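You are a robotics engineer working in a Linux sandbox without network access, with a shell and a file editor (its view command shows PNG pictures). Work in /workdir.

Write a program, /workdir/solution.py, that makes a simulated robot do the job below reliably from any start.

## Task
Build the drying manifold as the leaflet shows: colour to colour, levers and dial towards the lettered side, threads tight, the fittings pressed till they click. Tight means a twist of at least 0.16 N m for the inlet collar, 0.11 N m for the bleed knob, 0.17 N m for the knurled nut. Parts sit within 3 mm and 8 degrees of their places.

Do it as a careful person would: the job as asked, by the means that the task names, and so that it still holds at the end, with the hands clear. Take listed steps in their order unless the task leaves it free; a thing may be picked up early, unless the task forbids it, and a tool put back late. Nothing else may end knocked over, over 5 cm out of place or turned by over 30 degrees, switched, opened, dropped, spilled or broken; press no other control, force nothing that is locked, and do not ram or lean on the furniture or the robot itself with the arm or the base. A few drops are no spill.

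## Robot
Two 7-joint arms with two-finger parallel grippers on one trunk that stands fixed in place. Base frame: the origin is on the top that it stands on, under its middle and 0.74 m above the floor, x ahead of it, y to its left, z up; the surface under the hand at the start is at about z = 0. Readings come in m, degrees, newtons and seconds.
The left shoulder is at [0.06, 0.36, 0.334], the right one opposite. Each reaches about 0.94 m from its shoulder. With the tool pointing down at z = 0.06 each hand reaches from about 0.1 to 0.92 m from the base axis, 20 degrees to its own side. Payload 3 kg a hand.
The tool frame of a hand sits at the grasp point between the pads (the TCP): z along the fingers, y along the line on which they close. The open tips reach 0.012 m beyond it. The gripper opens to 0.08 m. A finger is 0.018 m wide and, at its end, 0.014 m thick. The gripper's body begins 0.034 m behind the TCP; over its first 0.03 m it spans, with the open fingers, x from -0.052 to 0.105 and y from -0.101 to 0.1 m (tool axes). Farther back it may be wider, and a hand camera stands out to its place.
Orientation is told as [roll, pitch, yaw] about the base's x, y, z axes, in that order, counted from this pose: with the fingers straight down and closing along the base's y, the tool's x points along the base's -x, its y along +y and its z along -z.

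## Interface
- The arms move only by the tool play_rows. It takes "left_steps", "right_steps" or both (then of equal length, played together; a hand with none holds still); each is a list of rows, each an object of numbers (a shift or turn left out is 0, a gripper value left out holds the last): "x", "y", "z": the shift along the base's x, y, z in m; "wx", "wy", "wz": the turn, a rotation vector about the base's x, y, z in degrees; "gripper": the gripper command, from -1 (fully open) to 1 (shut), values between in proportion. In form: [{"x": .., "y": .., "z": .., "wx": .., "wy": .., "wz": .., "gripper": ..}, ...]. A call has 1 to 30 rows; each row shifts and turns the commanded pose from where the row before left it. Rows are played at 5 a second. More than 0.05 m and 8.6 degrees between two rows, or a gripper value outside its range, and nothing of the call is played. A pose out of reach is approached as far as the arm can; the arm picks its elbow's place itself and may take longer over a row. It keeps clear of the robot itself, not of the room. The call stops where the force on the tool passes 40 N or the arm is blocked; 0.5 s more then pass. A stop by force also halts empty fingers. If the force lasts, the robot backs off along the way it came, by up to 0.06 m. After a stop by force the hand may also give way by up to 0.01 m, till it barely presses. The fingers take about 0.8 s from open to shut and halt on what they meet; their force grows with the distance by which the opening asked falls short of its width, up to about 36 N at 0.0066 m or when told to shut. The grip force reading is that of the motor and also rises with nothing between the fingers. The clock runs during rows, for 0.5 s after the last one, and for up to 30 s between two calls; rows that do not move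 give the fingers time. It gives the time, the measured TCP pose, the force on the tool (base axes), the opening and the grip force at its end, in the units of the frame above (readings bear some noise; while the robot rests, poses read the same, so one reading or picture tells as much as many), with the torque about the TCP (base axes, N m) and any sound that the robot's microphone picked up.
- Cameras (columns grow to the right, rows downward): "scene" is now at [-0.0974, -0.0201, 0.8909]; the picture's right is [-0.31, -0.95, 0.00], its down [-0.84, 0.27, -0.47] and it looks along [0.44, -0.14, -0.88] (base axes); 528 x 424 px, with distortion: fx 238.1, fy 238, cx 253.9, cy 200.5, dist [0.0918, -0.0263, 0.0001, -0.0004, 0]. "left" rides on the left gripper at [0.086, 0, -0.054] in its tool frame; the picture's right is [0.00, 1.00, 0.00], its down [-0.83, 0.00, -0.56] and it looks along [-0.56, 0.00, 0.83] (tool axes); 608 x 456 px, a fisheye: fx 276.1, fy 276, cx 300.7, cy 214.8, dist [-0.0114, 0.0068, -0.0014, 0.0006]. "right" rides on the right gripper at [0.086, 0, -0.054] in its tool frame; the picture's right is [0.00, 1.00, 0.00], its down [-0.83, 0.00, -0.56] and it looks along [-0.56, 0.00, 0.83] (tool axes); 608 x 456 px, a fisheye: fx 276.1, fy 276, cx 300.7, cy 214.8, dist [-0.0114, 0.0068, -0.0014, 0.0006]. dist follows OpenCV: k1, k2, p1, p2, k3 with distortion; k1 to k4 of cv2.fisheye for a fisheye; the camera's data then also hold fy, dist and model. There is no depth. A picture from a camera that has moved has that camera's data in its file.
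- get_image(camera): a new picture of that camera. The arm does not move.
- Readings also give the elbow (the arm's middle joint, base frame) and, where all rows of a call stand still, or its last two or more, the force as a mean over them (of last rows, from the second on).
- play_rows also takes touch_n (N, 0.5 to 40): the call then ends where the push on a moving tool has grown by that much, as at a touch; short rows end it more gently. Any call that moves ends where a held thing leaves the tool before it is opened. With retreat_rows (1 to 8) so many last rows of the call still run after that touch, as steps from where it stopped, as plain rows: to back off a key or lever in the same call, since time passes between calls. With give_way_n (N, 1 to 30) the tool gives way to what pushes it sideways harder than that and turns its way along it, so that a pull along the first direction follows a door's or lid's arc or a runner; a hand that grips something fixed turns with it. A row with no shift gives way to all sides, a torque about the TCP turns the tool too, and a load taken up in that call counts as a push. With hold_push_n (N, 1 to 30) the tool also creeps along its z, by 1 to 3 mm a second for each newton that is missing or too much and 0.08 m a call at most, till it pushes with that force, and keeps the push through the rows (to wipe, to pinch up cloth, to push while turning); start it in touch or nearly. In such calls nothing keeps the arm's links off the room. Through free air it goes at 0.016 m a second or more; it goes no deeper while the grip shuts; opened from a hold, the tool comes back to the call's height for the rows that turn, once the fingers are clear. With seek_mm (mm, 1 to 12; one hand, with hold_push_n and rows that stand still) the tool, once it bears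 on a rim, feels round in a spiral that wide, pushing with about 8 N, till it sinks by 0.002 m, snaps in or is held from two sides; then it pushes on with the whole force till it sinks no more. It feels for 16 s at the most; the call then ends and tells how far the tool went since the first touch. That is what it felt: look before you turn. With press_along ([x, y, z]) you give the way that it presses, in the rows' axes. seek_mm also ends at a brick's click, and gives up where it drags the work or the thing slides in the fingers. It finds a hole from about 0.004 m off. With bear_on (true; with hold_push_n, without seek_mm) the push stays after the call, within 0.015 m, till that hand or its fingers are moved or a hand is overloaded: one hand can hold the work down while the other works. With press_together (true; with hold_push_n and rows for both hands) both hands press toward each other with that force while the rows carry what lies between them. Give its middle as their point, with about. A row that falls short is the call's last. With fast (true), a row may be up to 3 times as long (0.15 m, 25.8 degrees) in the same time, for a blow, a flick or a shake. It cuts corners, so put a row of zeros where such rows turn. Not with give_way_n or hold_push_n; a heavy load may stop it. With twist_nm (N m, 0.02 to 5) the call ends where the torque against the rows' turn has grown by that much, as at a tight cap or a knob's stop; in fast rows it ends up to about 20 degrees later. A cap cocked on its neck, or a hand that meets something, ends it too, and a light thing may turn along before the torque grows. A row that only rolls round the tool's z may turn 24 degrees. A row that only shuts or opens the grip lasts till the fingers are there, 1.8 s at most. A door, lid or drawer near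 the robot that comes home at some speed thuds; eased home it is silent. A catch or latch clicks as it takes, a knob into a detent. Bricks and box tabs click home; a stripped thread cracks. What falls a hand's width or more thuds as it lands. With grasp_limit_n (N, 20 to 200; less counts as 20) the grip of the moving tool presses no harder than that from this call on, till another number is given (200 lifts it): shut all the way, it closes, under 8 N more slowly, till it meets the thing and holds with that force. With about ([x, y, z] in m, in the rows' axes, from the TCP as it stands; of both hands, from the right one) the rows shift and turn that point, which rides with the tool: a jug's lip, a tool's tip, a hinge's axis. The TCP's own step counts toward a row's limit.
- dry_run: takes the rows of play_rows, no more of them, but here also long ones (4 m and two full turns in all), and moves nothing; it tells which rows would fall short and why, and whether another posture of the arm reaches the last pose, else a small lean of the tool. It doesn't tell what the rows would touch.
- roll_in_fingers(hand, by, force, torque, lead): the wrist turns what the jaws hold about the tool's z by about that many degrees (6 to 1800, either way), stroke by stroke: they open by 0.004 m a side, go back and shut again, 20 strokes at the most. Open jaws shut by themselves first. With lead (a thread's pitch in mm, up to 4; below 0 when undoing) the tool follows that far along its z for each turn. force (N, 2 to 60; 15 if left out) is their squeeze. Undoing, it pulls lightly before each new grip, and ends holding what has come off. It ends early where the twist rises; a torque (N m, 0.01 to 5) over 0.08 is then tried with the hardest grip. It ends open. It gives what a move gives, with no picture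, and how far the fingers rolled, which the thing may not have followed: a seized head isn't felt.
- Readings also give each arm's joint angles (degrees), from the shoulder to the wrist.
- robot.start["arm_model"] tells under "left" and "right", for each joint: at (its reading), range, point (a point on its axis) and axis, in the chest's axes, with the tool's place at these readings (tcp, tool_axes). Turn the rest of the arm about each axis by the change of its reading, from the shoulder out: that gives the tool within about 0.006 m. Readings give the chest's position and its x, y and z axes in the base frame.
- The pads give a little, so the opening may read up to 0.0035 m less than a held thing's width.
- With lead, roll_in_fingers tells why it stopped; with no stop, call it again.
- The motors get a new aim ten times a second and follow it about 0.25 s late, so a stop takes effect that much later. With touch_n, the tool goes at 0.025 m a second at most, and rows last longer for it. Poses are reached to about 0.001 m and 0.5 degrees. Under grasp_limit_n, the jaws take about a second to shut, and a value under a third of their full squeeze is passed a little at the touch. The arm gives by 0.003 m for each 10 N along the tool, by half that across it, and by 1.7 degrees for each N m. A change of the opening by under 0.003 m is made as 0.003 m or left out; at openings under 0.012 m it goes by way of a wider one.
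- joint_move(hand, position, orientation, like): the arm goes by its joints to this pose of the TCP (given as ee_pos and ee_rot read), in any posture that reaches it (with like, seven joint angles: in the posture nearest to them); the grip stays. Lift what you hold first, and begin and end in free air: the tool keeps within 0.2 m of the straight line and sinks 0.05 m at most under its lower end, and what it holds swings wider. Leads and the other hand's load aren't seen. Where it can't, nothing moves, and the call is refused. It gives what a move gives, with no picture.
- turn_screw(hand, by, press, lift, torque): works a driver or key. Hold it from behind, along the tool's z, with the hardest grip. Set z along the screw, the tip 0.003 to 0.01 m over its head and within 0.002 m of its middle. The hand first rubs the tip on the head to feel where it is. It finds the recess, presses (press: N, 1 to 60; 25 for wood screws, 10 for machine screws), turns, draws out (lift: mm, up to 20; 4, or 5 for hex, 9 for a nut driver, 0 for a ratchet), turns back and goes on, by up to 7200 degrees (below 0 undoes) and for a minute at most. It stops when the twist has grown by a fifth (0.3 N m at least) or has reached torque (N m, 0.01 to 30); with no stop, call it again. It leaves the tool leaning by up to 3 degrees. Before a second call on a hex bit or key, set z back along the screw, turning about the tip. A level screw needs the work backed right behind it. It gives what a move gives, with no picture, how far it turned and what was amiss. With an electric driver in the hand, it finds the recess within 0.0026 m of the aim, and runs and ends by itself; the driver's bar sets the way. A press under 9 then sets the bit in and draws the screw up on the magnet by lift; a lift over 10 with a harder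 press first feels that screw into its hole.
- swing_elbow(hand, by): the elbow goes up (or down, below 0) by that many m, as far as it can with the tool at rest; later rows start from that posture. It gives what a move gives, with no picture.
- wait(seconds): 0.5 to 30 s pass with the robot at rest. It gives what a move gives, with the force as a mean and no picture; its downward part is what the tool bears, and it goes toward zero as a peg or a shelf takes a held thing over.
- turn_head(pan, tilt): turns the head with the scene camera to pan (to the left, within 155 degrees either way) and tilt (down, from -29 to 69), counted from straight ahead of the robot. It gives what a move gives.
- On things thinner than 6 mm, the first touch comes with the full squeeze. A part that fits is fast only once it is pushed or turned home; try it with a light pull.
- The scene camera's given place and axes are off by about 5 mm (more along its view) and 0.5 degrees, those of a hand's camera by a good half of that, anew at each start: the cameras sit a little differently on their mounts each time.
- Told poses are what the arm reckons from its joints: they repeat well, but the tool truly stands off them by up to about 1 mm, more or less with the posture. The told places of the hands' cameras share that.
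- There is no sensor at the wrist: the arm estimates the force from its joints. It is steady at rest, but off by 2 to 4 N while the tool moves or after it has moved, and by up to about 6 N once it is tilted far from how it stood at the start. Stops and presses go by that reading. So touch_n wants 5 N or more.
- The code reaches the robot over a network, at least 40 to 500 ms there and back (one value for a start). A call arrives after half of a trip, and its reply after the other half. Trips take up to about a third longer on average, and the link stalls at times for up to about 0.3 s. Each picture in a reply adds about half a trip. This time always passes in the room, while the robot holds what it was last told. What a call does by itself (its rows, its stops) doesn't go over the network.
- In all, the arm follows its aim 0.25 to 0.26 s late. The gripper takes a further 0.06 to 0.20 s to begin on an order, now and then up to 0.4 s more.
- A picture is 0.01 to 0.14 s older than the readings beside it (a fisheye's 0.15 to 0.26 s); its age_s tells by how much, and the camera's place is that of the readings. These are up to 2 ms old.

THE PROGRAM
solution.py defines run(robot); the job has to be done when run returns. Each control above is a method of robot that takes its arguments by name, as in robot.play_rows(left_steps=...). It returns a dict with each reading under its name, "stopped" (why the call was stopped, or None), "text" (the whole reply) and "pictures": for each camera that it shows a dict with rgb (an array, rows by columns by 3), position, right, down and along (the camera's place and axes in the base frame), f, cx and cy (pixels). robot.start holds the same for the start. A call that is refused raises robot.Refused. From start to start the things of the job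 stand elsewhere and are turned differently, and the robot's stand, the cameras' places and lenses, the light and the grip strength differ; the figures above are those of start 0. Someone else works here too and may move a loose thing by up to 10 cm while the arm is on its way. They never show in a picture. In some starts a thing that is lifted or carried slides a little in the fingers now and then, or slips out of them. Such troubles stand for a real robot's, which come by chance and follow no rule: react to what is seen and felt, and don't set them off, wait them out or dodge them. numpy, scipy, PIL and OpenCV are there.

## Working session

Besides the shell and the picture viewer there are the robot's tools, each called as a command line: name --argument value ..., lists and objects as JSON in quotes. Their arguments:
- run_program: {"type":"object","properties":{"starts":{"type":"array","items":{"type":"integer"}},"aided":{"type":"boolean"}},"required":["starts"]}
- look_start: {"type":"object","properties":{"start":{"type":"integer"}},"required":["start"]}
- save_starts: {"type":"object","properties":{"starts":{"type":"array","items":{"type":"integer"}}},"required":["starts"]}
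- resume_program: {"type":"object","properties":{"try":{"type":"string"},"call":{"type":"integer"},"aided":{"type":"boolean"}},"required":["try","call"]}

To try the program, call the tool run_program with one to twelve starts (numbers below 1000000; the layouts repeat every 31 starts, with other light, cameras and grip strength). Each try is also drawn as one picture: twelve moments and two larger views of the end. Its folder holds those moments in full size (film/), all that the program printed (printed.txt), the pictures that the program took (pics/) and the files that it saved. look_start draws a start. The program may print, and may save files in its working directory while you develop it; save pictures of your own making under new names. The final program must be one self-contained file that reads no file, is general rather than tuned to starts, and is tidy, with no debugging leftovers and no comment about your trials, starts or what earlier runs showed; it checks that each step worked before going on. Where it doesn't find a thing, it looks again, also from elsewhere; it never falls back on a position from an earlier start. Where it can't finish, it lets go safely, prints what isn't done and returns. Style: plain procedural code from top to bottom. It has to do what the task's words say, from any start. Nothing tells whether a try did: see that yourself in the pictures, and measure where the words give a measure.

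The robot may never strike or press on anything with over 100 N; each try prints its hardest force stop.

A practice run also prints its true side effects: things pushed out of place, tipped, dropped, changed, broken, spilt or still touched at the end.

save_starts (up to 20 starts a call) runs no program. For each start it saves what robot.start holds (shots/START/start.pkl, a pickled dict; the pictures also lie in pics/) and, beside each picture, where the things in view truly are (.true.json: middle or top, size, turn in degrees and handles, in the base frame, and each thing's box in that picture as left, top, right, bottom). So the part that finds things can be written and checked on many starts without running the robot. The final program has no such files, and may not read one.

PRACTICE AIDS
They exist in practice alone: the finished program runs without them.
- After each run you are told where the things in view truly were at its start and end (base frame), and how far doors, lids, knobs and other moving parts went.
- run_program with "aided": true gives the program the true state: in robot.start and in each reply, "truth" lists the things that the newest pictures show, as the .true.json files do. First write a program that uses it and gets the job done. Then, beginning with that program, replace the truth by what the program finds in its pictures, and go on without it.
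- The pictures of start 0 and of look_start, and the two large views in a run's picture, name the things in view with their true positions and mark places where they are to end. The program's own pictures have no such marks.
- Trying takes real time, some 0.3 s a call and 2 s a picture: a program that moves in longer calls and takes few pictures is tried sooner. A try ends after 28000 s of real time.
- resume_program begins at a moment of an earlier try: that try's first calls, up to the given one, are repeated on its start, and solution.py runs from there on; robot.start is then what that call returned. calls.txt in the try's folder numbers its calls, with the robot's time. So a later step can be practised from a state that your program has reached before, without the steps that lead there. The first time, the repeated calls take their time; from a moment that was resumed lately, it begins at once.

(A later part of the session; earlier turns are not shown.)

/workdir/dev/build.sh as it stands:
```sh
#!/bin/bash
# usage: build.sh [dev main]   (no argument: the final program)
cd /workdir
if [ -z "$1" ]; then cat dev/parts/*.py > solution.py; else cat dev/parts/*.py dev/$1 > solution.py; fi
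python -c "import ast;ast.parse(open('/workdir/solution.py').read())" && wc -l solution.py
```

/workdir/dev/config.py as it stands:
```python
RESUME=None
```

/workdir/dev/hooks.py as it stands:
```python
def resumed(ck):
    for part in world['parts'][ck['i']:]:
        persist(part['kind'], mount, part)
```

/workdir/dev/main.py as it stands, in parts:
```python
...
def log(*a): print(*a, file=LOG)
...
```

```bash
cd /workdir
cut -c1-260 runs/014_start9/log.txt | sed -n 1,135p
```

```text
  block [ 405.2 -179.7] -0.1 [([0.405, -0.18, 0.04], -90.0)]
   dry_run: left hand would fall short: row 11, 12, 13 (row 11: the arm would meet the other arm; short by 0.08 m and 2.0 degrees; no clear posture reaches the la
   dry_run: left hand would fall short: row 11, 12, 13 (row 11: the arm would meet the other arm; short by 0.08 m and 6.0 degrees; no clear posture reaches the la
   dry_run: left hand would fall short: row 11, 12, 13 (row 11: the arm would meet the other arm; short by 0.079 m and 10.0 degrees; no clear posture reaches the 
   dry_run: left hand would fall short: row 12, 13, 14, 15 (row 12: the arm would meet the other arm; short by 0.007 m and 2.0 degrees; no clear posture reaches t
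   dry_run: left hand would fall short: row 11, 12, 13 (row 11: the arm would meet the other arm; short by 0.079 m and 15.0 degrees; no clear posture reaches the 
   dry_run: left hand would fall short: row 11, 12, 13 (row 11: the arm would meet the other arm; short by 0.078 m and 22.0 degrees; no clear posture reaches the 
   dry_run: left hand would fall short: row 11, 12, 13 (row 11: the arm would meet the other arm; short by 0.078 m and 18.0 degrees; no clear posture reaches the 
   dry_run: left hand would fall short: row 10, 11, 12, 13 (row 10: the arm would meet the other arm; short by 0.03 m and 2.0 degrees; no clear posture reaches th
   dry_run: left hand would fall short: row 11, 12, 13 (row 11: the arm would meet the other arm; short by 0.034 m and 1.0 degrees; no clear posture reaches the l
   dry_run: left hand would fall short: row 10, 11, 12, 13 (row 10: the arm would meet the other arm; short by 0.031 m and 5.0 degrees; no clear posture reaches t
   dry_run: left hand would fall short: row 11, 12, 13 (row 11: the arm would meet the other arm; short by 0.034 m and 6.0 degrees; no clear posture reaches the l
   dry_run: left hand would fall short: row 10, 11, 12, 13 (row 10: the arm would meet the other arm; short by 0.031 m and 9.0 degrees; no clear posture reaches t
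   dry_run: left hand would fall short: row 12, 13 (row 12: the arm would meet the robot's body; short by 0.047 m and 0.0 degrees; no clear posture reaches the la
   dry_run: left hand would fall short: row 11, 12, 13, 14 (row 11: the arm would meet the other arm; short by 0.075 m and 2.0 degrees; no clear posture reaches t
   dry_run: left hand would fall short: row 11, 12, 13, 14 (row 11: the arm would meet the other arm; short by 0.075 m and 3.0 degrees; another posture of the arm
   dry_run: left hand would fall short: row 11, 12, 13, 14 (row 11: the arm would meet the other arm; short by 0.075 m and 1.0 degrees; no clear posture reaches t
   dry_run: left hand would fall short: row 11, 12, 13, 14 (row 11: the arm would meet the other arm; short by 0.075 m and 5.0 degrees; another posture of the arm
   dry_run: left hand would fall short: row 11, 12, 13, 14 (row 11: the arm would meet the other arm; short by 0.075 m and 0.0 degrees; no clear posture reaches t
   dry_run: left hand would fall short: row 11, 12, 13, 14 (row 11: the arm would meet the other arm; short by 0.075 m and 5.0 degrees; no clear posture reaches t
   dry_run: left hand would fall short: row 11, 12, 13, 14 (row 11: the arm would meet the other arm; short by 0.075 m and 7.0 degrees; no clear posture reaches t
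   dry_run: left hand would fall short: row 11, 12, 13, 14 (row 11: the arm would meet the other arm; short by 0.074 m and 8.0 degrees; no clear posture reaches t
   dry_run: left hand would fall short: row 12, 13, 14, 15, 16 (row 12: the arm would meet the other arm; short by 0.012 m and 4.0 degrees; another posture of the
   dry_run: left hand would fall short: row 11, 12, 13, 14 (row 11: the arm would meet the other arm; short by 0.074 m and 9.0 degrees; another posture of the arm
   dry_run: left hand would fall short: row 12, 13, 14, 15, 16 (row 12: the arm would meet the other arm; short by 0.012 m and 4.0 degrees; no clear posture reach
   dry_run: left hand would fall short: row 11, 12, 13, 14 (row 11: the arm would meet the other arm; short by 0.074 m and 10.0 degrees; another posture of the ar
   dry_run: left hand would fall short: row 12, 13, 14, 15 (row 12: the arm would meet the other arm; short by 0.079 m and 24.0 degrees; no clear posture reaches 
   dry_run: left hand would fall short: row 11, 12, 13, 14 (row 11: the arm would meet the other arm; short by 0.074 m and 12.0 degrees; another posture of the ar
   dry_run: left hand would fall short: row 11, 12, 13, 14 (row 11: the arm would meet the other arm; short by 0.073 m and 20.0 degrees; no clear posture reaches 
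   dry_run: left hand would fall short: row 11, 12, 13, 14 (row 11: the arm would meet the other arm; short by 0.074 m and 12.0 degrees; another posture of the ar
   dry_run: left hand would fall short: row 11, 12, 13, 14 (row 11: the arm would meet the other arm; short by 0.073 m and 19.0 degrees; no clear posture reaches 
   dry_run: left hand would fall short: row 11, 12, 13, 14 (row 11: the arm would meet the other arm; short by 0.072 m and 14.0 degrees; another posture of the ar
   dry_run: left hand would fall short: row 11, 12, 13, 14 (row 11: the arm would meet the other arm; short by 0.073 m and 18.0 degrees; another posture of the ar
   dry_run: left hand would fall short: row 11, 12, 13, 14 (row 11: the arm would meet the other arm; short by 0.073 m and 15.0 degrees; another posture of the ar
   dry_run: left hand would fall short: row 11, 12, 13, 14 (row 11: the arm would meet the other arm; short by 0.073 m and 17.0 degrees; another posture of the ar
   dry_run: left hand would fall short: row 11, 12, 13, 14 (row 11: the arm would meet the other arm; short by 0.073 m and 16.0 degrees; another posture of the ar
   dry_run: left hand would fall short: row 12, 13, 14 (row 12: the arm would meet the other arm; short by 0.022 m and 1.0 degrees; no clear posture reaches the l
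   dry_run: left hand would fall short: row 10, 11, 12, 13, 14 (row 10: the arm would meet the other arm; short by 0.011 m and 0.0 degrees; another posture of the
   dry_run: left hand would fall short: row 13 (row 13: the arm would meet the other arm; short by 0.045 m and 0.0 degrees; another posture of the arm reaches the
   dry_run: left hand would fall short: row 10, 11, 12, 13, 14 (row 10: the arm would meet the other arm; short by 0.026 m and 1.0 degrees; another posture of the
   dry_run: left hand would fall short: row 11, 12, 13, 14 (row 11: the arm would meet the other arm; short by 0.081 m and 2.0 degrees; no clear posture reaches t
   dry_run: left hand would fall short: row 13, 14 (row 13: the arm would meet the robot's body; short by 0.042 m and 0.0 degrees; no clear posture reaches the la
   dry_run: left hand would fall short: row 10, 11, 12, 13, 14 (row 10: the arm would meet the other arm; short by 0.038 m and 2.0 degrees; another posture of the
   dry_run: left hand would fall short: row 11, 12, 13, 14 (row 11: the arm would meet the other arm; short by 0.065 m and 1.0 degrees; no clear posture reaches t
   dry_run: left hand would fall short: row 10, 11, 12, 13, 14 (row 10: the arm would meet the other arm; short by 0.046 m and 4.0 degrees; no clear posture reach
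   dry_run: left hand would fall short: row 11, 12, 13, 14 (row 11: the arm would meet the other arm; short by 0.052 m and 1.0 degrees; no clear posture reaches t
   dry_run: left hand would fall short: row 10, 11, 12, 13, 14 (row 10: the arm would meet the other arm; short by 0.053 m and 5.0 degrees; no clear posture reach
   dry_run: left hand would fall short: row 13, 14, 15, 16, 17 (row 13: the arm would meet the other arm; short by 0.054 m and 19.0 degrees; no clear posture reac
   dry_run: left hand would fall short: row 12, 13, 14 (row 12: the arm would meet the other arm; short by 0.073 m and 8.0 degrees; no clear posture reaches the l
   dry_run: left hand would fall short: row 10, 11, 12, 13, 14 (row 10: the arm would meet the other arm; short by 0.053 m and 6.0 degrees; no clear posture reach
   dry_run: left hand would fall short: row 12, 13, 14, 15, 16 (row 12: the arm would meet the other arm; short by 0.061 m and 20.0 degrees; no clear posture reac
   dry_run: left hand would fall short: row 11, 12, 13, 14 (row 11: the arm would meet the other arm; short by 0.007 m and 1.0 degrees; another posture of the arm
   dry_run: left hand would fall short: row 10, 11, 12, 13, 14 (row 10: the arm would meet the other arm; short by 0.046 m and 6.0 degrees; no clear posture reach
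   dry_run: left hand would fall short: row 13, 14, 15, 16 (row 13: the arm would meet the other arm; short by 0.022 m and 7.0 degrees; another posture of the arm
   dry_run: left hand would fall short: row 12, 13, 14, 15, 16 (row 12: the arm would meet the other arm; short by 0.072 m and 22.0 degrees; no clear posture reac
   dry_run: left hand would fall short: row 10, 11, 12, 13, 14 (row 10: the arm would meet the other arm; short by 0.037 m and 5.0 degrees; another posture of the
   dry_run: left hand would fall short: row 11, 12, 13, 14 (row 11: the arm would meet the other arm; short by 0.024 m and 3.0 degrees; another posture of the arm
   dry_run: left hand would fall short: row 11, 12, 13, 14, 15 (row 11: the arm would meet the other arm; short by 0.065 m and 20.0 degrees; no clear posture reac
   dry_run: left hand would fall short: row 10, 11, 12, 13, 14 (row 10: the arm would meet the other arm; short by 0.018 m and 3.0 degrees; another posture of the
   dry_run: left hand would fall short: row 11, 12, 13, 14 (row 11: the arm would meet the other arm; short by 0.038 m and 6.0 degrees; another posture of the arm
   dry_run: left hand would fall short: row 10, 11, 12, 13, 14 (row 10: the arm would meet the other arm; short by 0.05 m and 14.0 degrees; no clear posture reach
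   dry_run: left hand would fall short: row 11, 12, 13, 14 (row 11: the arm would meet the other arm; short by 0.07 m and 12.0 degrees; another posture of the arm
   dry_run: left hand would fall short: row 11, 12, 13, 14 (row 11: the arm would meet the other arm; short by 0.052 m and 9.0 degrees; no clear posture reaches t
   dry_run: left hand would fall short: row 10, 11, 12, 13, 14 (row 10: the arm would meet the other arm; short by 0.046 m and 12.0 degrees; no clear posture reac
   dry_run: left hand would fall short: row 11, 12, 13, 14 (row 11: the arm would meet the other arm; short by 0.066 m and 13.0 degrees; no clear posture reaches 
   dry_run: left hand would fall short: row 10, 11, 12, 13, 14 (row 10: the arm would meet the other arm; short by 0.036 m and 9.0 degrees; another posture of the
   dry_run: left hand would fall short: row 12, 13, 14 (row 12: the arm would meet the other arm; short by 0.017 m and 3.0 degrees; another posture of the arm rea
   dry_run: left hand would fall short: row 11, 12, 13, 14 (row 11: the arm would meet the other arm; short by 0.082 m and 17.0 degrees; no clear posture reaches 
   dry_run: left hand would fall short: row 13, 14 (row 13: the arm would meet the other arm; short by 0.048 m and 0.0 degrees; no clear posture reaches the last 
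   dry_run: left hand would fall short: row 10, 11, 12, 13, 14 (row 10: the arm would meet the other arm; short by 0.024 m and 6.0 degrees; another posture of the
   dry_run: left hand would fall short: row 12, 13, 14 (row 12: the arm would meet the other arm; short by 0.013 m and 3.0 degrees; another posture of the arm rea
   dry_run: left hand would fall short: row 10, 11, 12, 13, 14 (row 10: the arm would meet the other arm; short by 0.011 m and 2.0 degrees; another posture of the
   dry_run: left hand would fall short: row 11, 12, 13, 14 (row 11: the arm would meet the other arm; short by 0.083 m and 4.0 degrees; no clear posture reaches t
   dry_run: left hand would fall short: row 10, 11, 12, 13, 14 (row 10: the arm would meet the other arm; short by 0.027 m and 1.0 degrees; no clear posture reach
   dry_run: left hand would fall short: row 11, 12, 13, 14 (row 11: the arm would meet the other arm; short by 0.056 m and 1.0 degrees; no clear posture reaches t
   dry_run: left hand would fall short: row 10, 11, 12, 13, 14 (row 10: the arm would meet the other arm; short by 0.055 m and 4.0 degrees; no clear posture reach
   dry_run: left hand would fall short: row 11, 12, 13, 14 (row 11: the arm would meet the other arm; short by 0.033 m and 1.0 degrees; no clear posture reaches t
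   dry_run: left hand would fall short: row 10, 11, 12, 13, 14 (row 10: the arm would meet the other arm; short by 0.08 m and 7.0 degrees; another posture of the 
   dry_run: left hand would fall short: row 11, 12, 13, 14 (row 11: the arm would meet the other arm; short by 0.014 m and 1.0 degrees; no clear posture reaches t
   dry_run: left hand would fall short: row 9, 10, 11, 12, 13, 14 (row 9: the arm would meet the other arm; short by 0.014 m and 1.0 degrees; no clear posture rea
   dry_run: left hand would fall short: row 12, 13, 14 (row 12: the arm would meet the other arm; short by 0.076 m and 4.0 degrees; another posture of the arm rea
   dry_run: left hand would fall short: row 12, 13, 14 (row 12: the arm would meet the other arm; short by 0.052 m and 4.0 degrees; another posture of the arm rea
   dry_run: left hand would fall short: row 12 (row 12: the arm would meet the other arm; short by 0.008 m and 1.0 degrees; another posture of the arm reaches the
   dry_run: left hand would fall short: row 12, 13, 14 (row 12: the arm would meet the other arm; short by 0.052 m and 8.0 degrees; another posture of the arm rea
   dry_run: left hand would fall short: row 12, 13 (row 12: the arm would meet the other arm; short by 0.033 m and 6.0 degrees; another posture of the arm reaches
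   dry_run: left hand would fall short: row 12, 13, 14 (row 12: the arm would meet the other arm; short by 0.078 m and 13.0 degrees; another posture of the arm re
   dry_run: left hand would fall short: row 9, 10, 11, 12, 13, 14 (row 9: the arm would meet the other arm; short by 0.011 m and 3.0 degrees; no clear posture rea
   dry_run: left hand would fall short: row 11, 12, 13, 14 (row 11: the arm would meet the other arm; short by 0.016 m and 3.0 degrees; no clear posture reaches t
   dry_run: left hand would fall short: row 10, 11, 12, 13, 14 (row 10: the arm would meet the other arm; short by 0.08 m and 21.0 degrees; another posture of the
   dry_run: left hand would fall short: row 9, 10, 11, 12, 13, 14 (row 9: the arm would meet the other arm; short by 0.019 m and 2.0 degrees; no clear posture rea
   dry_run: left hand would fall short: row 10, 11, 12, 13, 14, 15 (row 10: the arm would meet the other arm; short by 0.038 m and 11.0 degrees; no clear posture 
== mount 0 filter call 145 t 79 real 269
 confirm pic19 n2 0.51 at [478.9  25.4  30. ] tilt 0 err [0.9 0.4 0. ] true tilt 0
 pick filter left top w36 o50 cost 0.0 lean 0
  picked pic20 w35.0
  block [ 404.9 -179.4] -0.2 [([0.405, -0.18, 0.04], -90.0)]
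  regard before at [433.8 -66.9 126.4] tilt 0 err [-2.2  0.1  0.4] true tilt 0
  regard after pic21 0.34 at [433.7 -66.9 125.8] tilt 0 err [-2.3  0.1 -0.2] true tilt 0
   #169 play_rows l  {'stopped': "stopped in row 1 (left hand): the force on the tool changed by as much as was asked; the commanded pose now lies on the row's line, as far along as the tool got", "left joints allow a turn about the tool's z of": [300.0, -110.
   #170 play_rows l {'hold_push_n': 8, 'seek_mm': 4} {'stopped': 'stopped in row 10 (left hand): it sank and bears again, or is held from two sides; the commanded pose is now the measured one', "left joints allow a turn about the tool's z of": [300.0, -110.0],
  entered rise -0.2
  release rise -0.2
== mount 1 collar call 172 t 221 real 309
 confirm pic23 n2 0.74 at [473.4 105.4  34. ] tilt 0 err [ 0.4  0.4 -0. ] true tilt 0
 pick collar left top w34 o48 cost 0.0 lean 0
  picked pic24 w33.0
  block [ 405.  -179.7] -0.3 [([0.405, -0.18, 0.04], -90.0)]
  regard before at [433.8 -67.  130. ] tilt 0 err [ 0.8 -0.   0. ] true tilt 1
  regard after pic25 0.46 at [433.8 -67.  129.7] tilt 0 err [ 0.8  0.  -0.3] true tilt 1
   #195 play_rows l  {'stopped': "stopped in row 1 (left hand): the force on the tool changed by as much as was asked; the commanded pose now lies on the row's line, as far along as the tool got", "left joints allow a turn about the tool's z of": [300.0, -110.
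   #196 play_rows l {'hold_push_n': 8, 'seek_mm': 4} {"left joints allow a turn about the tool's z of": [300.0, -110.0], 'the left tool went since the first touch': [-0.0014, 0.0052, -0.0006]} p[432.5 -62.9 101.2] f[-10.0, -9.4, 9.4] w33.0
  entered rise 5.1
   #197 roll_in_fingers l {'hand': 'left', 'by': 1800, 'force': 20, 'torque': 0.3, 'lead': 2} {'fingers rolled': 1180.0, 'strokes': 7} p[432.8 -57.8  96.5] f[-1.5, 0.8, -1.0] w51.7
   #198 roll_in_fingers l {'hand': 'left', 'by': 1800, 'force': 20, 'torque': 0.3, 'lead': 2} {'stopped': 'the twist at the wrist rose to the torque asked for', 'fingers rolled': 111.0, 'strokes': 3} p[432.7 -57.8  95.7] f[-1.4, -0.4, 0.7] w50.0
  release rise -0.4
== mount 2 eye call 200 t 377 real 503
 confirm pic27 n2 0.77 at [ 271. -154.   37.] tilt 0 err [0. 1. 0.] true tilt 0 yaw 148 true -32.0
 pick eye left top w16 o30 cost 0.0 lean 0
  picked pic28 w15.6
  block [ 406.3 -169.3] 0.4 [([0.406, -0.17, 0.04], -89.0)]
  regard before at [ 433.1 -172.7  133.3] tilt 0 err [ 0.1  0.3 -0.7] true tilt 1 yaw 180 true 0.0
  regard after pic29 0.54 at [ 433.1 -172.8  133.3] tilt 0 err [ 0.1  0.2 -0.7] true tilt 1 yaw -180 true 0.0
   #221 play_rows l  {'stopped': "stopped in row 2 (left hand): the force on the tool changed by as much as was asked; the commanded pose now lies on the row's line, as far along as the tool got", "left joints allow a turn about the tool's z of": [210.0, -180.
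  entered rise -0.3
  release rise -0.3
== mount 3 nut call 223 t 420 real 538
   dry_run: left hand would fall short: row 5, 6 (row 5: the arm would meet the other arm; short by 0.087 m and 22.0 degrees; no clear posture reaches the last po
   dry_run: left hand would fall short: row 8, 9, 10, 11 (row 8: the arm would meet the other arm; short by 0.03 m and 19.0 degrees; no clear posture reaches the 
   dry_run: left hand would fall short: row 7, 8, 9, 10 (row 7: the arm would meet the other arm; short by 0.007 m and 4.0 degrees; no clear posture reaches the l
   dry_run: left hand would fall short: row 7, 8, 9 (row 7: the arm would meet the other arm; short by 0.011 m and 6.0 degrees; no clear posture reaches the last 
   dry_run: left hand would fall short: row 6, 7 (row 6: the arm would meet the other arm; short by 0.018 m and 8.0 degrees; no clear posture reaches the last pos
 confirm pic31 n2 0.76 at [ 141.6 -194.7    9.6] tilt 0 err [ 0.6  1.3 -0.4] true tilt 0
   dry_run: left hand would fall short: row 5, 6, 7 (row 5: the arm would meet the other arm; short by 0.012 m and 19.0 degrees; no clear posture reaches the last
   dry_run: left hand would fall short: row 6, 7, 8 (row 6: the arm would meet the other arm; short by 0.012 m and 22.0 degrees; another posture of the arm reache
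   dry_run: left hand would fall short: row 6, 7, 8 (row 6: the arm would meet the other arm; short by 0.013 m and 26.0 degrees; no clear posture reaches the last
```

```bash
cd /workdir && ls && ls dev dev/parts runs && wc -l dev/parts/*.py dev/main.py && cat dev/build.sh
```

```text
dev
pics
runs
shots
solution.py
start0
tab.py
tab2.py
dev:
__pycache__
base.py
build.sh
cache
cal0.py
cal1_left.npy
collect.py
config.py
ed.py
hooks.py
lib.py
main.py
mont.py
mp.py
parts
t_bench.py
t_cache.py
t_cal.py
t_find.py
t_plan.py
t_stuck.py

dev/parts:
00_head.py
10_basics.py
15_shapes.py
20_camera.py
30_fit.py
35_bench.py
40_parts.py
50_motion.py
55_look.py
60_plan.py
70_work.py

runs:
002_start1
004_start1
005_start1
006_start1
007_start1
008_start3
009_start3
010_start17
010_start6
011_start0
011_start14
011_start6
012_start1
012_start10
012_start11
012_start12
012_start13
012_start2
012_start3
012_start4
012_start5
012_start7
012_start8
012_start9
013_start17
013_start19
013_start20
013_start22
013_start25
013_start27
013_start28
013_start29
014_start13
014_start22
014_start9
   19 dev/parts/00_head.py
  145 dev/parts/10_basics.py
  125 dev/parts/15_shapes.py
   95 dev/parts/20_camera.py
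  131 dev/parts/30_fit.py
  103 dev/parts/35_bench.py
  144 dev/parts/40_parts.py
  136 dev/parts/50_motion.py
  121 dev/parts/55_look.py
  216 dev/parts/60_plan.py
  238 dev/parts/70_work.py
   74 dev/main.py
 1547 total
#!/bin/bash
# usage: build.sh [dev main]   (no argument: the final program)
cd /workdir
if [ -z "$1" ]; then cat dev/parts/*.py > solution.py; else cat dev/parts/*.py dev/$1 > solution.py; fi
python -c "import ast;ast.parse(open('/workdir/solution.py').read())" && wc -l solution.py
```

```bash
cd /workdir && cat dev/parts/00_head.py dev/parts/10_basics.py dev/parts/15_shapes.py
```

```text
"""Builds the drying manifold of the leaflet, step by step."""
import itertools

import cv2
import numpy as np
from scipy.spatial import ConvexHull
from scipy.spatial.transform import Rotation

MM = 0.001
AHEAD, SIDEWAYS, UP = np.eye(3)
HANDS = ('left', 'right')
OTHER = {'left': 'right', 'right': 'left'}
FINGERS_DOWN = np.diag([-1.0, 1.0, -1.0, 1.0])
ELBOW_PULL = np.array([0, 0, 0.2, 0, 0.05, 0, 0])

state = {}
arms = {}
cameras = {name: dict(mount=np.zeros(6), gains=np.ones(3, np.float32)) for name in HANDS + ('scene',)}
world = dict(cloths=[], parts=[])


# ---------------------------------------------------------------- poses

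def length(v):
    return np.sqrt(np.einsum('...i,...i', v, v))


def unit(v):
    return np.asarray(v, float) / (length(v)[..., None] + 1e-12)


def cross(a, b):
    a, b = np.asarray(a), np.asarray(b)
    return a[..., [1, 2, 0]] * b[..., [2, 0, 1]] - a[..., [2, 0, 1]] * b[..., [1, 2, 0]]


def shift(v):
    pose = np.eye(4)
    pose[:3, 3] = v
    return pose


def turn(axis, degrees):
    pose = np.eye(4)
    pose[:3, :3] = cv2.Rodrigues(unit(axis) * np.radians(degrees))[0]
    return pose


def frame(origin, z, x):
    """The pose at origin with this z axis and its x axis as near to x as can be."""
    z = unit(z)
    x = unit(np.asarray(x, float) - z * np.dot(x, z))
    pose = shift(origin)
    pose[:3, :3] = np.stack([x, cross(z, x), z], axis=1)
    return pose


def inverse(pose):
    back = np.eye(4)
    back[:3, :3] = pose[:3, :3].T
    back[:3, 3] = -pose[:3, :3].T @ pose[:3, 3]
    return back


def apply(pose, points):
    return np.asarray(points, float) @ pose[:3, :3].T + pose[:3, 3]


def raised(pose, by):
    return shift(UP * by) @ pose


def spun(pose, rotation):
    """The pose turned about its own origin by a rotation given in base axes."""
    return shift(pose[:3, 3]) @ rotation @ shift(-pose[:3, 3]) @ pose


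def gap(a, b):
    """The shift (m) and the rotation vector (degrees) that lead from a to b."""
    rotation = Rotation.from_matrix(b[:3, :3] @ a[:3, :3].T)
    return b[:3, 3] - a[:3, 3], rotation.as_rotvec(degrees=True)


def apart(a, b):
    step, twist = gap(a, b)
    return length(step), length(twist)


def angle_between(a, b):
    return np.degrees(np.arccos(np.clip(np.dot(unit(a), unit(b)), -1, 1)))


def heading(v):
    return np.degrees(np.arctan2(v[1], v[0]))


def tool_down(position, yaw=0, pitch=0):
    return shift(position) @ turn(UP, yaw) @ turn(SIDEWAYS, pitch) @ FINGERS_DOWN


# ---------------------------------------------------------------- arm model

def tool(hand):
    reading = state['reading']
    pose = shift(reading[hand + '_ee_pos'])
    pose[:3, :3] = Rotation.from_euler('xyz', reading[hand + '_ee_rot'], degrees=True).as_matrix()
    return pose @ FINGERS_DOWN


def joints(hand):
    return np.array(state['reading'][hand + '_joint angles'], float)


def read_arms(start):
    """Keeps each arm's joint axes and limits, in the base frame."""
    chest = shift(start['chest position'])
    chest[:3, :3] = np.transpose(start['chest axes'])
    for hand in HANDS:
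        model = start['arm_model'][hand]
        home = shift(model['tcp'])
        home[:3, :3] = np.transpose(model['tool_axes'])
        arms[hand] = dict(points=apply(chest, model['point']), axes=unit(model['axis']) @ chest[:3, :3].T,
                          at=np.array(model['at']), limits=np.array(model['range']).T, home=chest @ home)


def arm_at(hand, angles):
    """The tool pose, the joints' points and their axes at these joint angles."""
    arm = arms[hand]
    pose, points, axes = np.eye(4), np.empty((7, 3)), np.empty((7, 3))
    for k, by in enumerate(np.radians(angles - arm['at'])):
        point, axis = arm['points'][k], arm['axes'][k]
        points[k], axes[k] = pose[:3, :3] @ point + pose[:3, 3], pose[:3, :3] @ axis
        step = np.eye(4)
        step[:3, :3] = cv2.Rodrigues(axis * by)[0]
        step[:3, 3] = point - step[:3, :3] @ point
        pose = pose @ step
    return pose @ arm['home'], points, axes


def solve_arm(hand, goal, angles, rounds=12):
    """Joint angles near the given ones that reach goal, or None."""
    low, high = arms[hand]['limits']
    for count in range(rounds):
        pose, points, axes = arm_at(hand, angles)
        error = np.r_[goal[:3, 3] - pose[:3, 3], 0.3 * cv2.Rodrigues(goal[:3, :3] @ pose[:3, :3].T)[0][:, 0]]
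        if count > 1 and length(error) < 0.0015:
            return angles
        jacobian = np.vstack([cross(axes, pose[:3, 3] - points).T, 0.3 * axes.T])
        pseudo = jacobian.T @ np.linalg.inv(jacobian @ jacobian.T + 2e-4 * np.eye(6))
        ease = np.maximum(low + 20 - angles, 0) - np.maximum(angles - high + 20, 0) - angles * ELBOW_PULL
        step = np.degrees(pseudo @ error) + (np.eye(7) - pseudo @ jacobian) @ ease * 0.6 ** count
        angles = np.clip(angles + step * min(1, 25 / (abs(step).max() + 1e-9)), low + 1.5, high - 1.5)
    return None


def follow(hand, path, angles):
    """The joint angles at each pose of a path, or None where the arm can't keep to it."""
    postures = []
    for pose in path:
        angles = solve_arm(hand, pose, angles)
        if angles is None:
            return None
        postures.append(angles)
    return postures


# ---------------------------------------------------------------- shapes, as lists of convex pieces (sizes in mm)

def piece(corners, paint):
    corners = np.asarray(corners, float) * MM
    planes = np.unique(ConvexHull(corners).equations.round(6), axis=0)
    return dict(corners=corners, normals=planes[:, :3], offsets=planes[:, 3], paint=paint)


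def brick(xs, ys, zs, paint):
    return piece([(x, y, z) for x in xs for y in ys for z in zs], paint)


def drum(radius, ends, paint, at=(0, 0), axis=2):
    """A cylinder along one of the three axes."""
    angles = np.radians(np.arange(9, 360, 18))
    ring = at + 1.006 * radius * np.c_[np.cos(angles), np.sin(angles)]
    return piece(np.vstack([np.insert(ring, axis, end, axis=1) for end in ends]), paint)


def disc(radius, level, paint, at=(0, 0), axis=2):
    return drum(radius, (level - 0.05, level + 0.05), paint, at, axis)


def placed(shape, pose):
    moved = []
    for each in shape:
        normals = each['normals'] @ pose[:3, :3].T
        moved.append(dict(each, corners=apply(pose, each['corners']), normals=normals,
                          offsets=each['offsets'] - normals @ pose[:3, 3]))
    return moved


def corners_of(shape):
    return np.vstack([each['corners'] for each in shape])


def middle_of(shape):
    corners = corners_of(shape)
    return (corners.min(axis=0) + corners.max(axis=0)) / 2


def size_of(shape):
    return min(length(np.ptp(corners_of(shape), axis=0)), 0.1)


def cast(shape, origin, directions):
    """For each ray the piece that it meets first (-1 for none) and how far off that is."""
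    nearest, met = np.full(len(directions), 9.0), np.full(len(directions), -1)
    for index, each in enumerate(shape):
        slope = each['normals'] @ directions.T + 1e-12
        reach = -(each['normals'] @ origin + each['offsets'])[:, None] / slope
        enter = np.where(slope < 0, reach, -9).max(axis=0)
        hit = (enter < np.where(slope > 0, reach, 9).min(axis=0)) & (enter > 0) & (enter < nearest)
        nearest[hit], met[hit] = enter[hit], index
    return met, nearest


def separations(one, two):
    """For each piece of one shape how far each piece of the other lies outside its farthest face."""
    beyond = np.vstack([each['normals'] for each in one]) @ corners_of(two).T
    beyond = np.minimum.reduceat(beyond, np.cumsum([0] + [len(each['corners']) for each in two[:-1]]), axis=1)
    beyond += np.concatenate([each['offsets'] for each in one])[:, None]
    return np.maximum.reduceat(beyond, np.cumsum([0] + [len(each['normals']) for each in one[:-1]]), axis=0)


def clearance(one, two):
    """The least gap between two shapes, below 0 where they overlap."""
    return np.maximum(separations(one, two), separations(two, one).T).min()


FINGERS = [piece([(x * half, side * y, z) for x in (1, -1) for half, thick, z in ((9, 14, 12), (10.5, 27, -34))
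                  for y in (0, thick)], None) for side in (1, -1)]
PALM = [piece([(x * half, y, z) for x in (1, -1) for y in (-101, 101) for half, z in ((20, -34), (30, -60), (32, -100))], None),
        brick((-52, -20), (-18, 18), (-48, -84), None),
        piece([(x, y, z) for y in (-16, 16) for x, z in ((98, -48), (111, -68), (75, -62), (90, -100))], None),
        drum(48, (-100, -260), None)]


def hand_shape(opening):
    return placed(FINGERS[:1], shift(SIDEWAYS * opening / 2)) + placed(FINGERS[1:], shift(-SIDEWAYS * opening / 2)) + PALM


PORTS = [('red', 120), ('blue', 72), ('black', 24), ('yellow', -24), ('black', -72), ('green', -120)]
PORT_ROW, BACK_ROW = -38, 28
BORE, STUDS, GAUGE_HOLE, KNOB_HOLE = 112, (50, -34), -78, -124
BLOCK_TOP, BOARD_TOP, RACK_FLOOR = 49 * MM, 9 * MM, 12 * MM
LIKE_ENOUGH, SURE = 0.3, 0.45

BLOCK_BODY = [brick((-64, 64), (-150, 150), (-40, -0.1), 'orange')]
BLOCK_FACE = BLOCK_BODY + [disc(15, 0, colour, (PORT_ROW, y)) for colour, y in PORTS]
BLOCK = BLOCK_FACE + [drum(23.5, (0, 8), 'black', (BACK_ROW, BORE))] + [
    drum(2.4, (0, 21), 'mirror', (BACK_ROW, y)) for y in STUDS]
BOARD = [brick((-169, 169), (-317, 317), (-9, 0), 'wood'),
         brick((-47, 55), (166, 310), (0, 16), 'rack'), brick((-40, 55), (-314, -170), (0, 16), 'rack')]
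TABLE = [brick((-2000, 2000), (-2000, 2000), (-500, 0), None)]
LEAFLET = [piece([(x, y, z) for y in (-213, 213) for x, z in ((171, -9), (326, 262), (335, 262), (335, -9))], None)]
ARM_FOOT = [drum(62, (0, 400), None), piece([(x, y * side, z) for side in (1, -1) for x, y, z in (
    (74, 30, 0), (45, 72, 0), (-150, 97, 0), (62, 25, 140), (25, 62, 140), (-150, 70, 110))], None)]


def valve(colour):
    return [drum(10, (13, 48), colour), drum(5.8, (0, 13), colour), brick((14.5, 18), (-3.5, 3.5), (16.5, 38.5), 'lever')]


def tail(colour):
    return [drum(8.5, (13, 26), colour), drum(5, (0, 13), colour), drum(6, (26, 46), colour)]


SHAPES = {
    'filter': [drum(18, (0, 42), 'pleats'), disc(18, 42, 'black'), disc(18, 0, 'black')],
    'collar': [drum(28, (0, 33), 'black'), drum(17, (33, 50), 'black')],
    'eye': [brick((-13, 13), (-56, 56), (0, 4), 'slate'), brick((-8, 8), (-19, 19), (44, 56), 'black')]
    + [brick((-8, 8), (y - 3, y + 3), (4, 44), 'black') for y in (-16, 16)]
    + [disc(4, 4, 'gap', (0, y)) for y in (-42, 42)],
    'nut': [drum(12.5, (7, 19), 'mirror'), drum(8, (0, 7), 'mirror'), disc(12.5, 19, 'steel'), disc(12.5, 7, 'steel'),
            disc(8, 0, 'steel'), disc(3, 19.1, 'hole'), disc(3, -0.1, 'hole')],
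    'knob': [drum(13, (12, 26), 'mirror'), drum(3.5, (0, 12), 'brass'), disc(13, 26, 'white'), disc(13, 12, 'white')],
    'gauge': [drum(20, (-9, 9), 'mirror', (0, 45), 0), drum(7, (13, 26), 'brass'), drum(5, (0, 13), 'brass'),
              disc(20, 9, 'face', (0, 45), 0), disc(20, -9, 'face', (0, 45), 0), disc(2.2, 9.2, 'hole', (0, 45), 0)],
    'stopper': [drum(10, (13, 28), 'black'), drum(5.8, (0, 13), 'black')]}
COLOURS = [colour for colour, _ in PORTS if colour != 'black']
SHAPES.update({colour + ' valve': valve(colour) for colour in COLOURS})
SHAPES.update({colour + ' tail': tail(colour) for colour in COLOURS})
```

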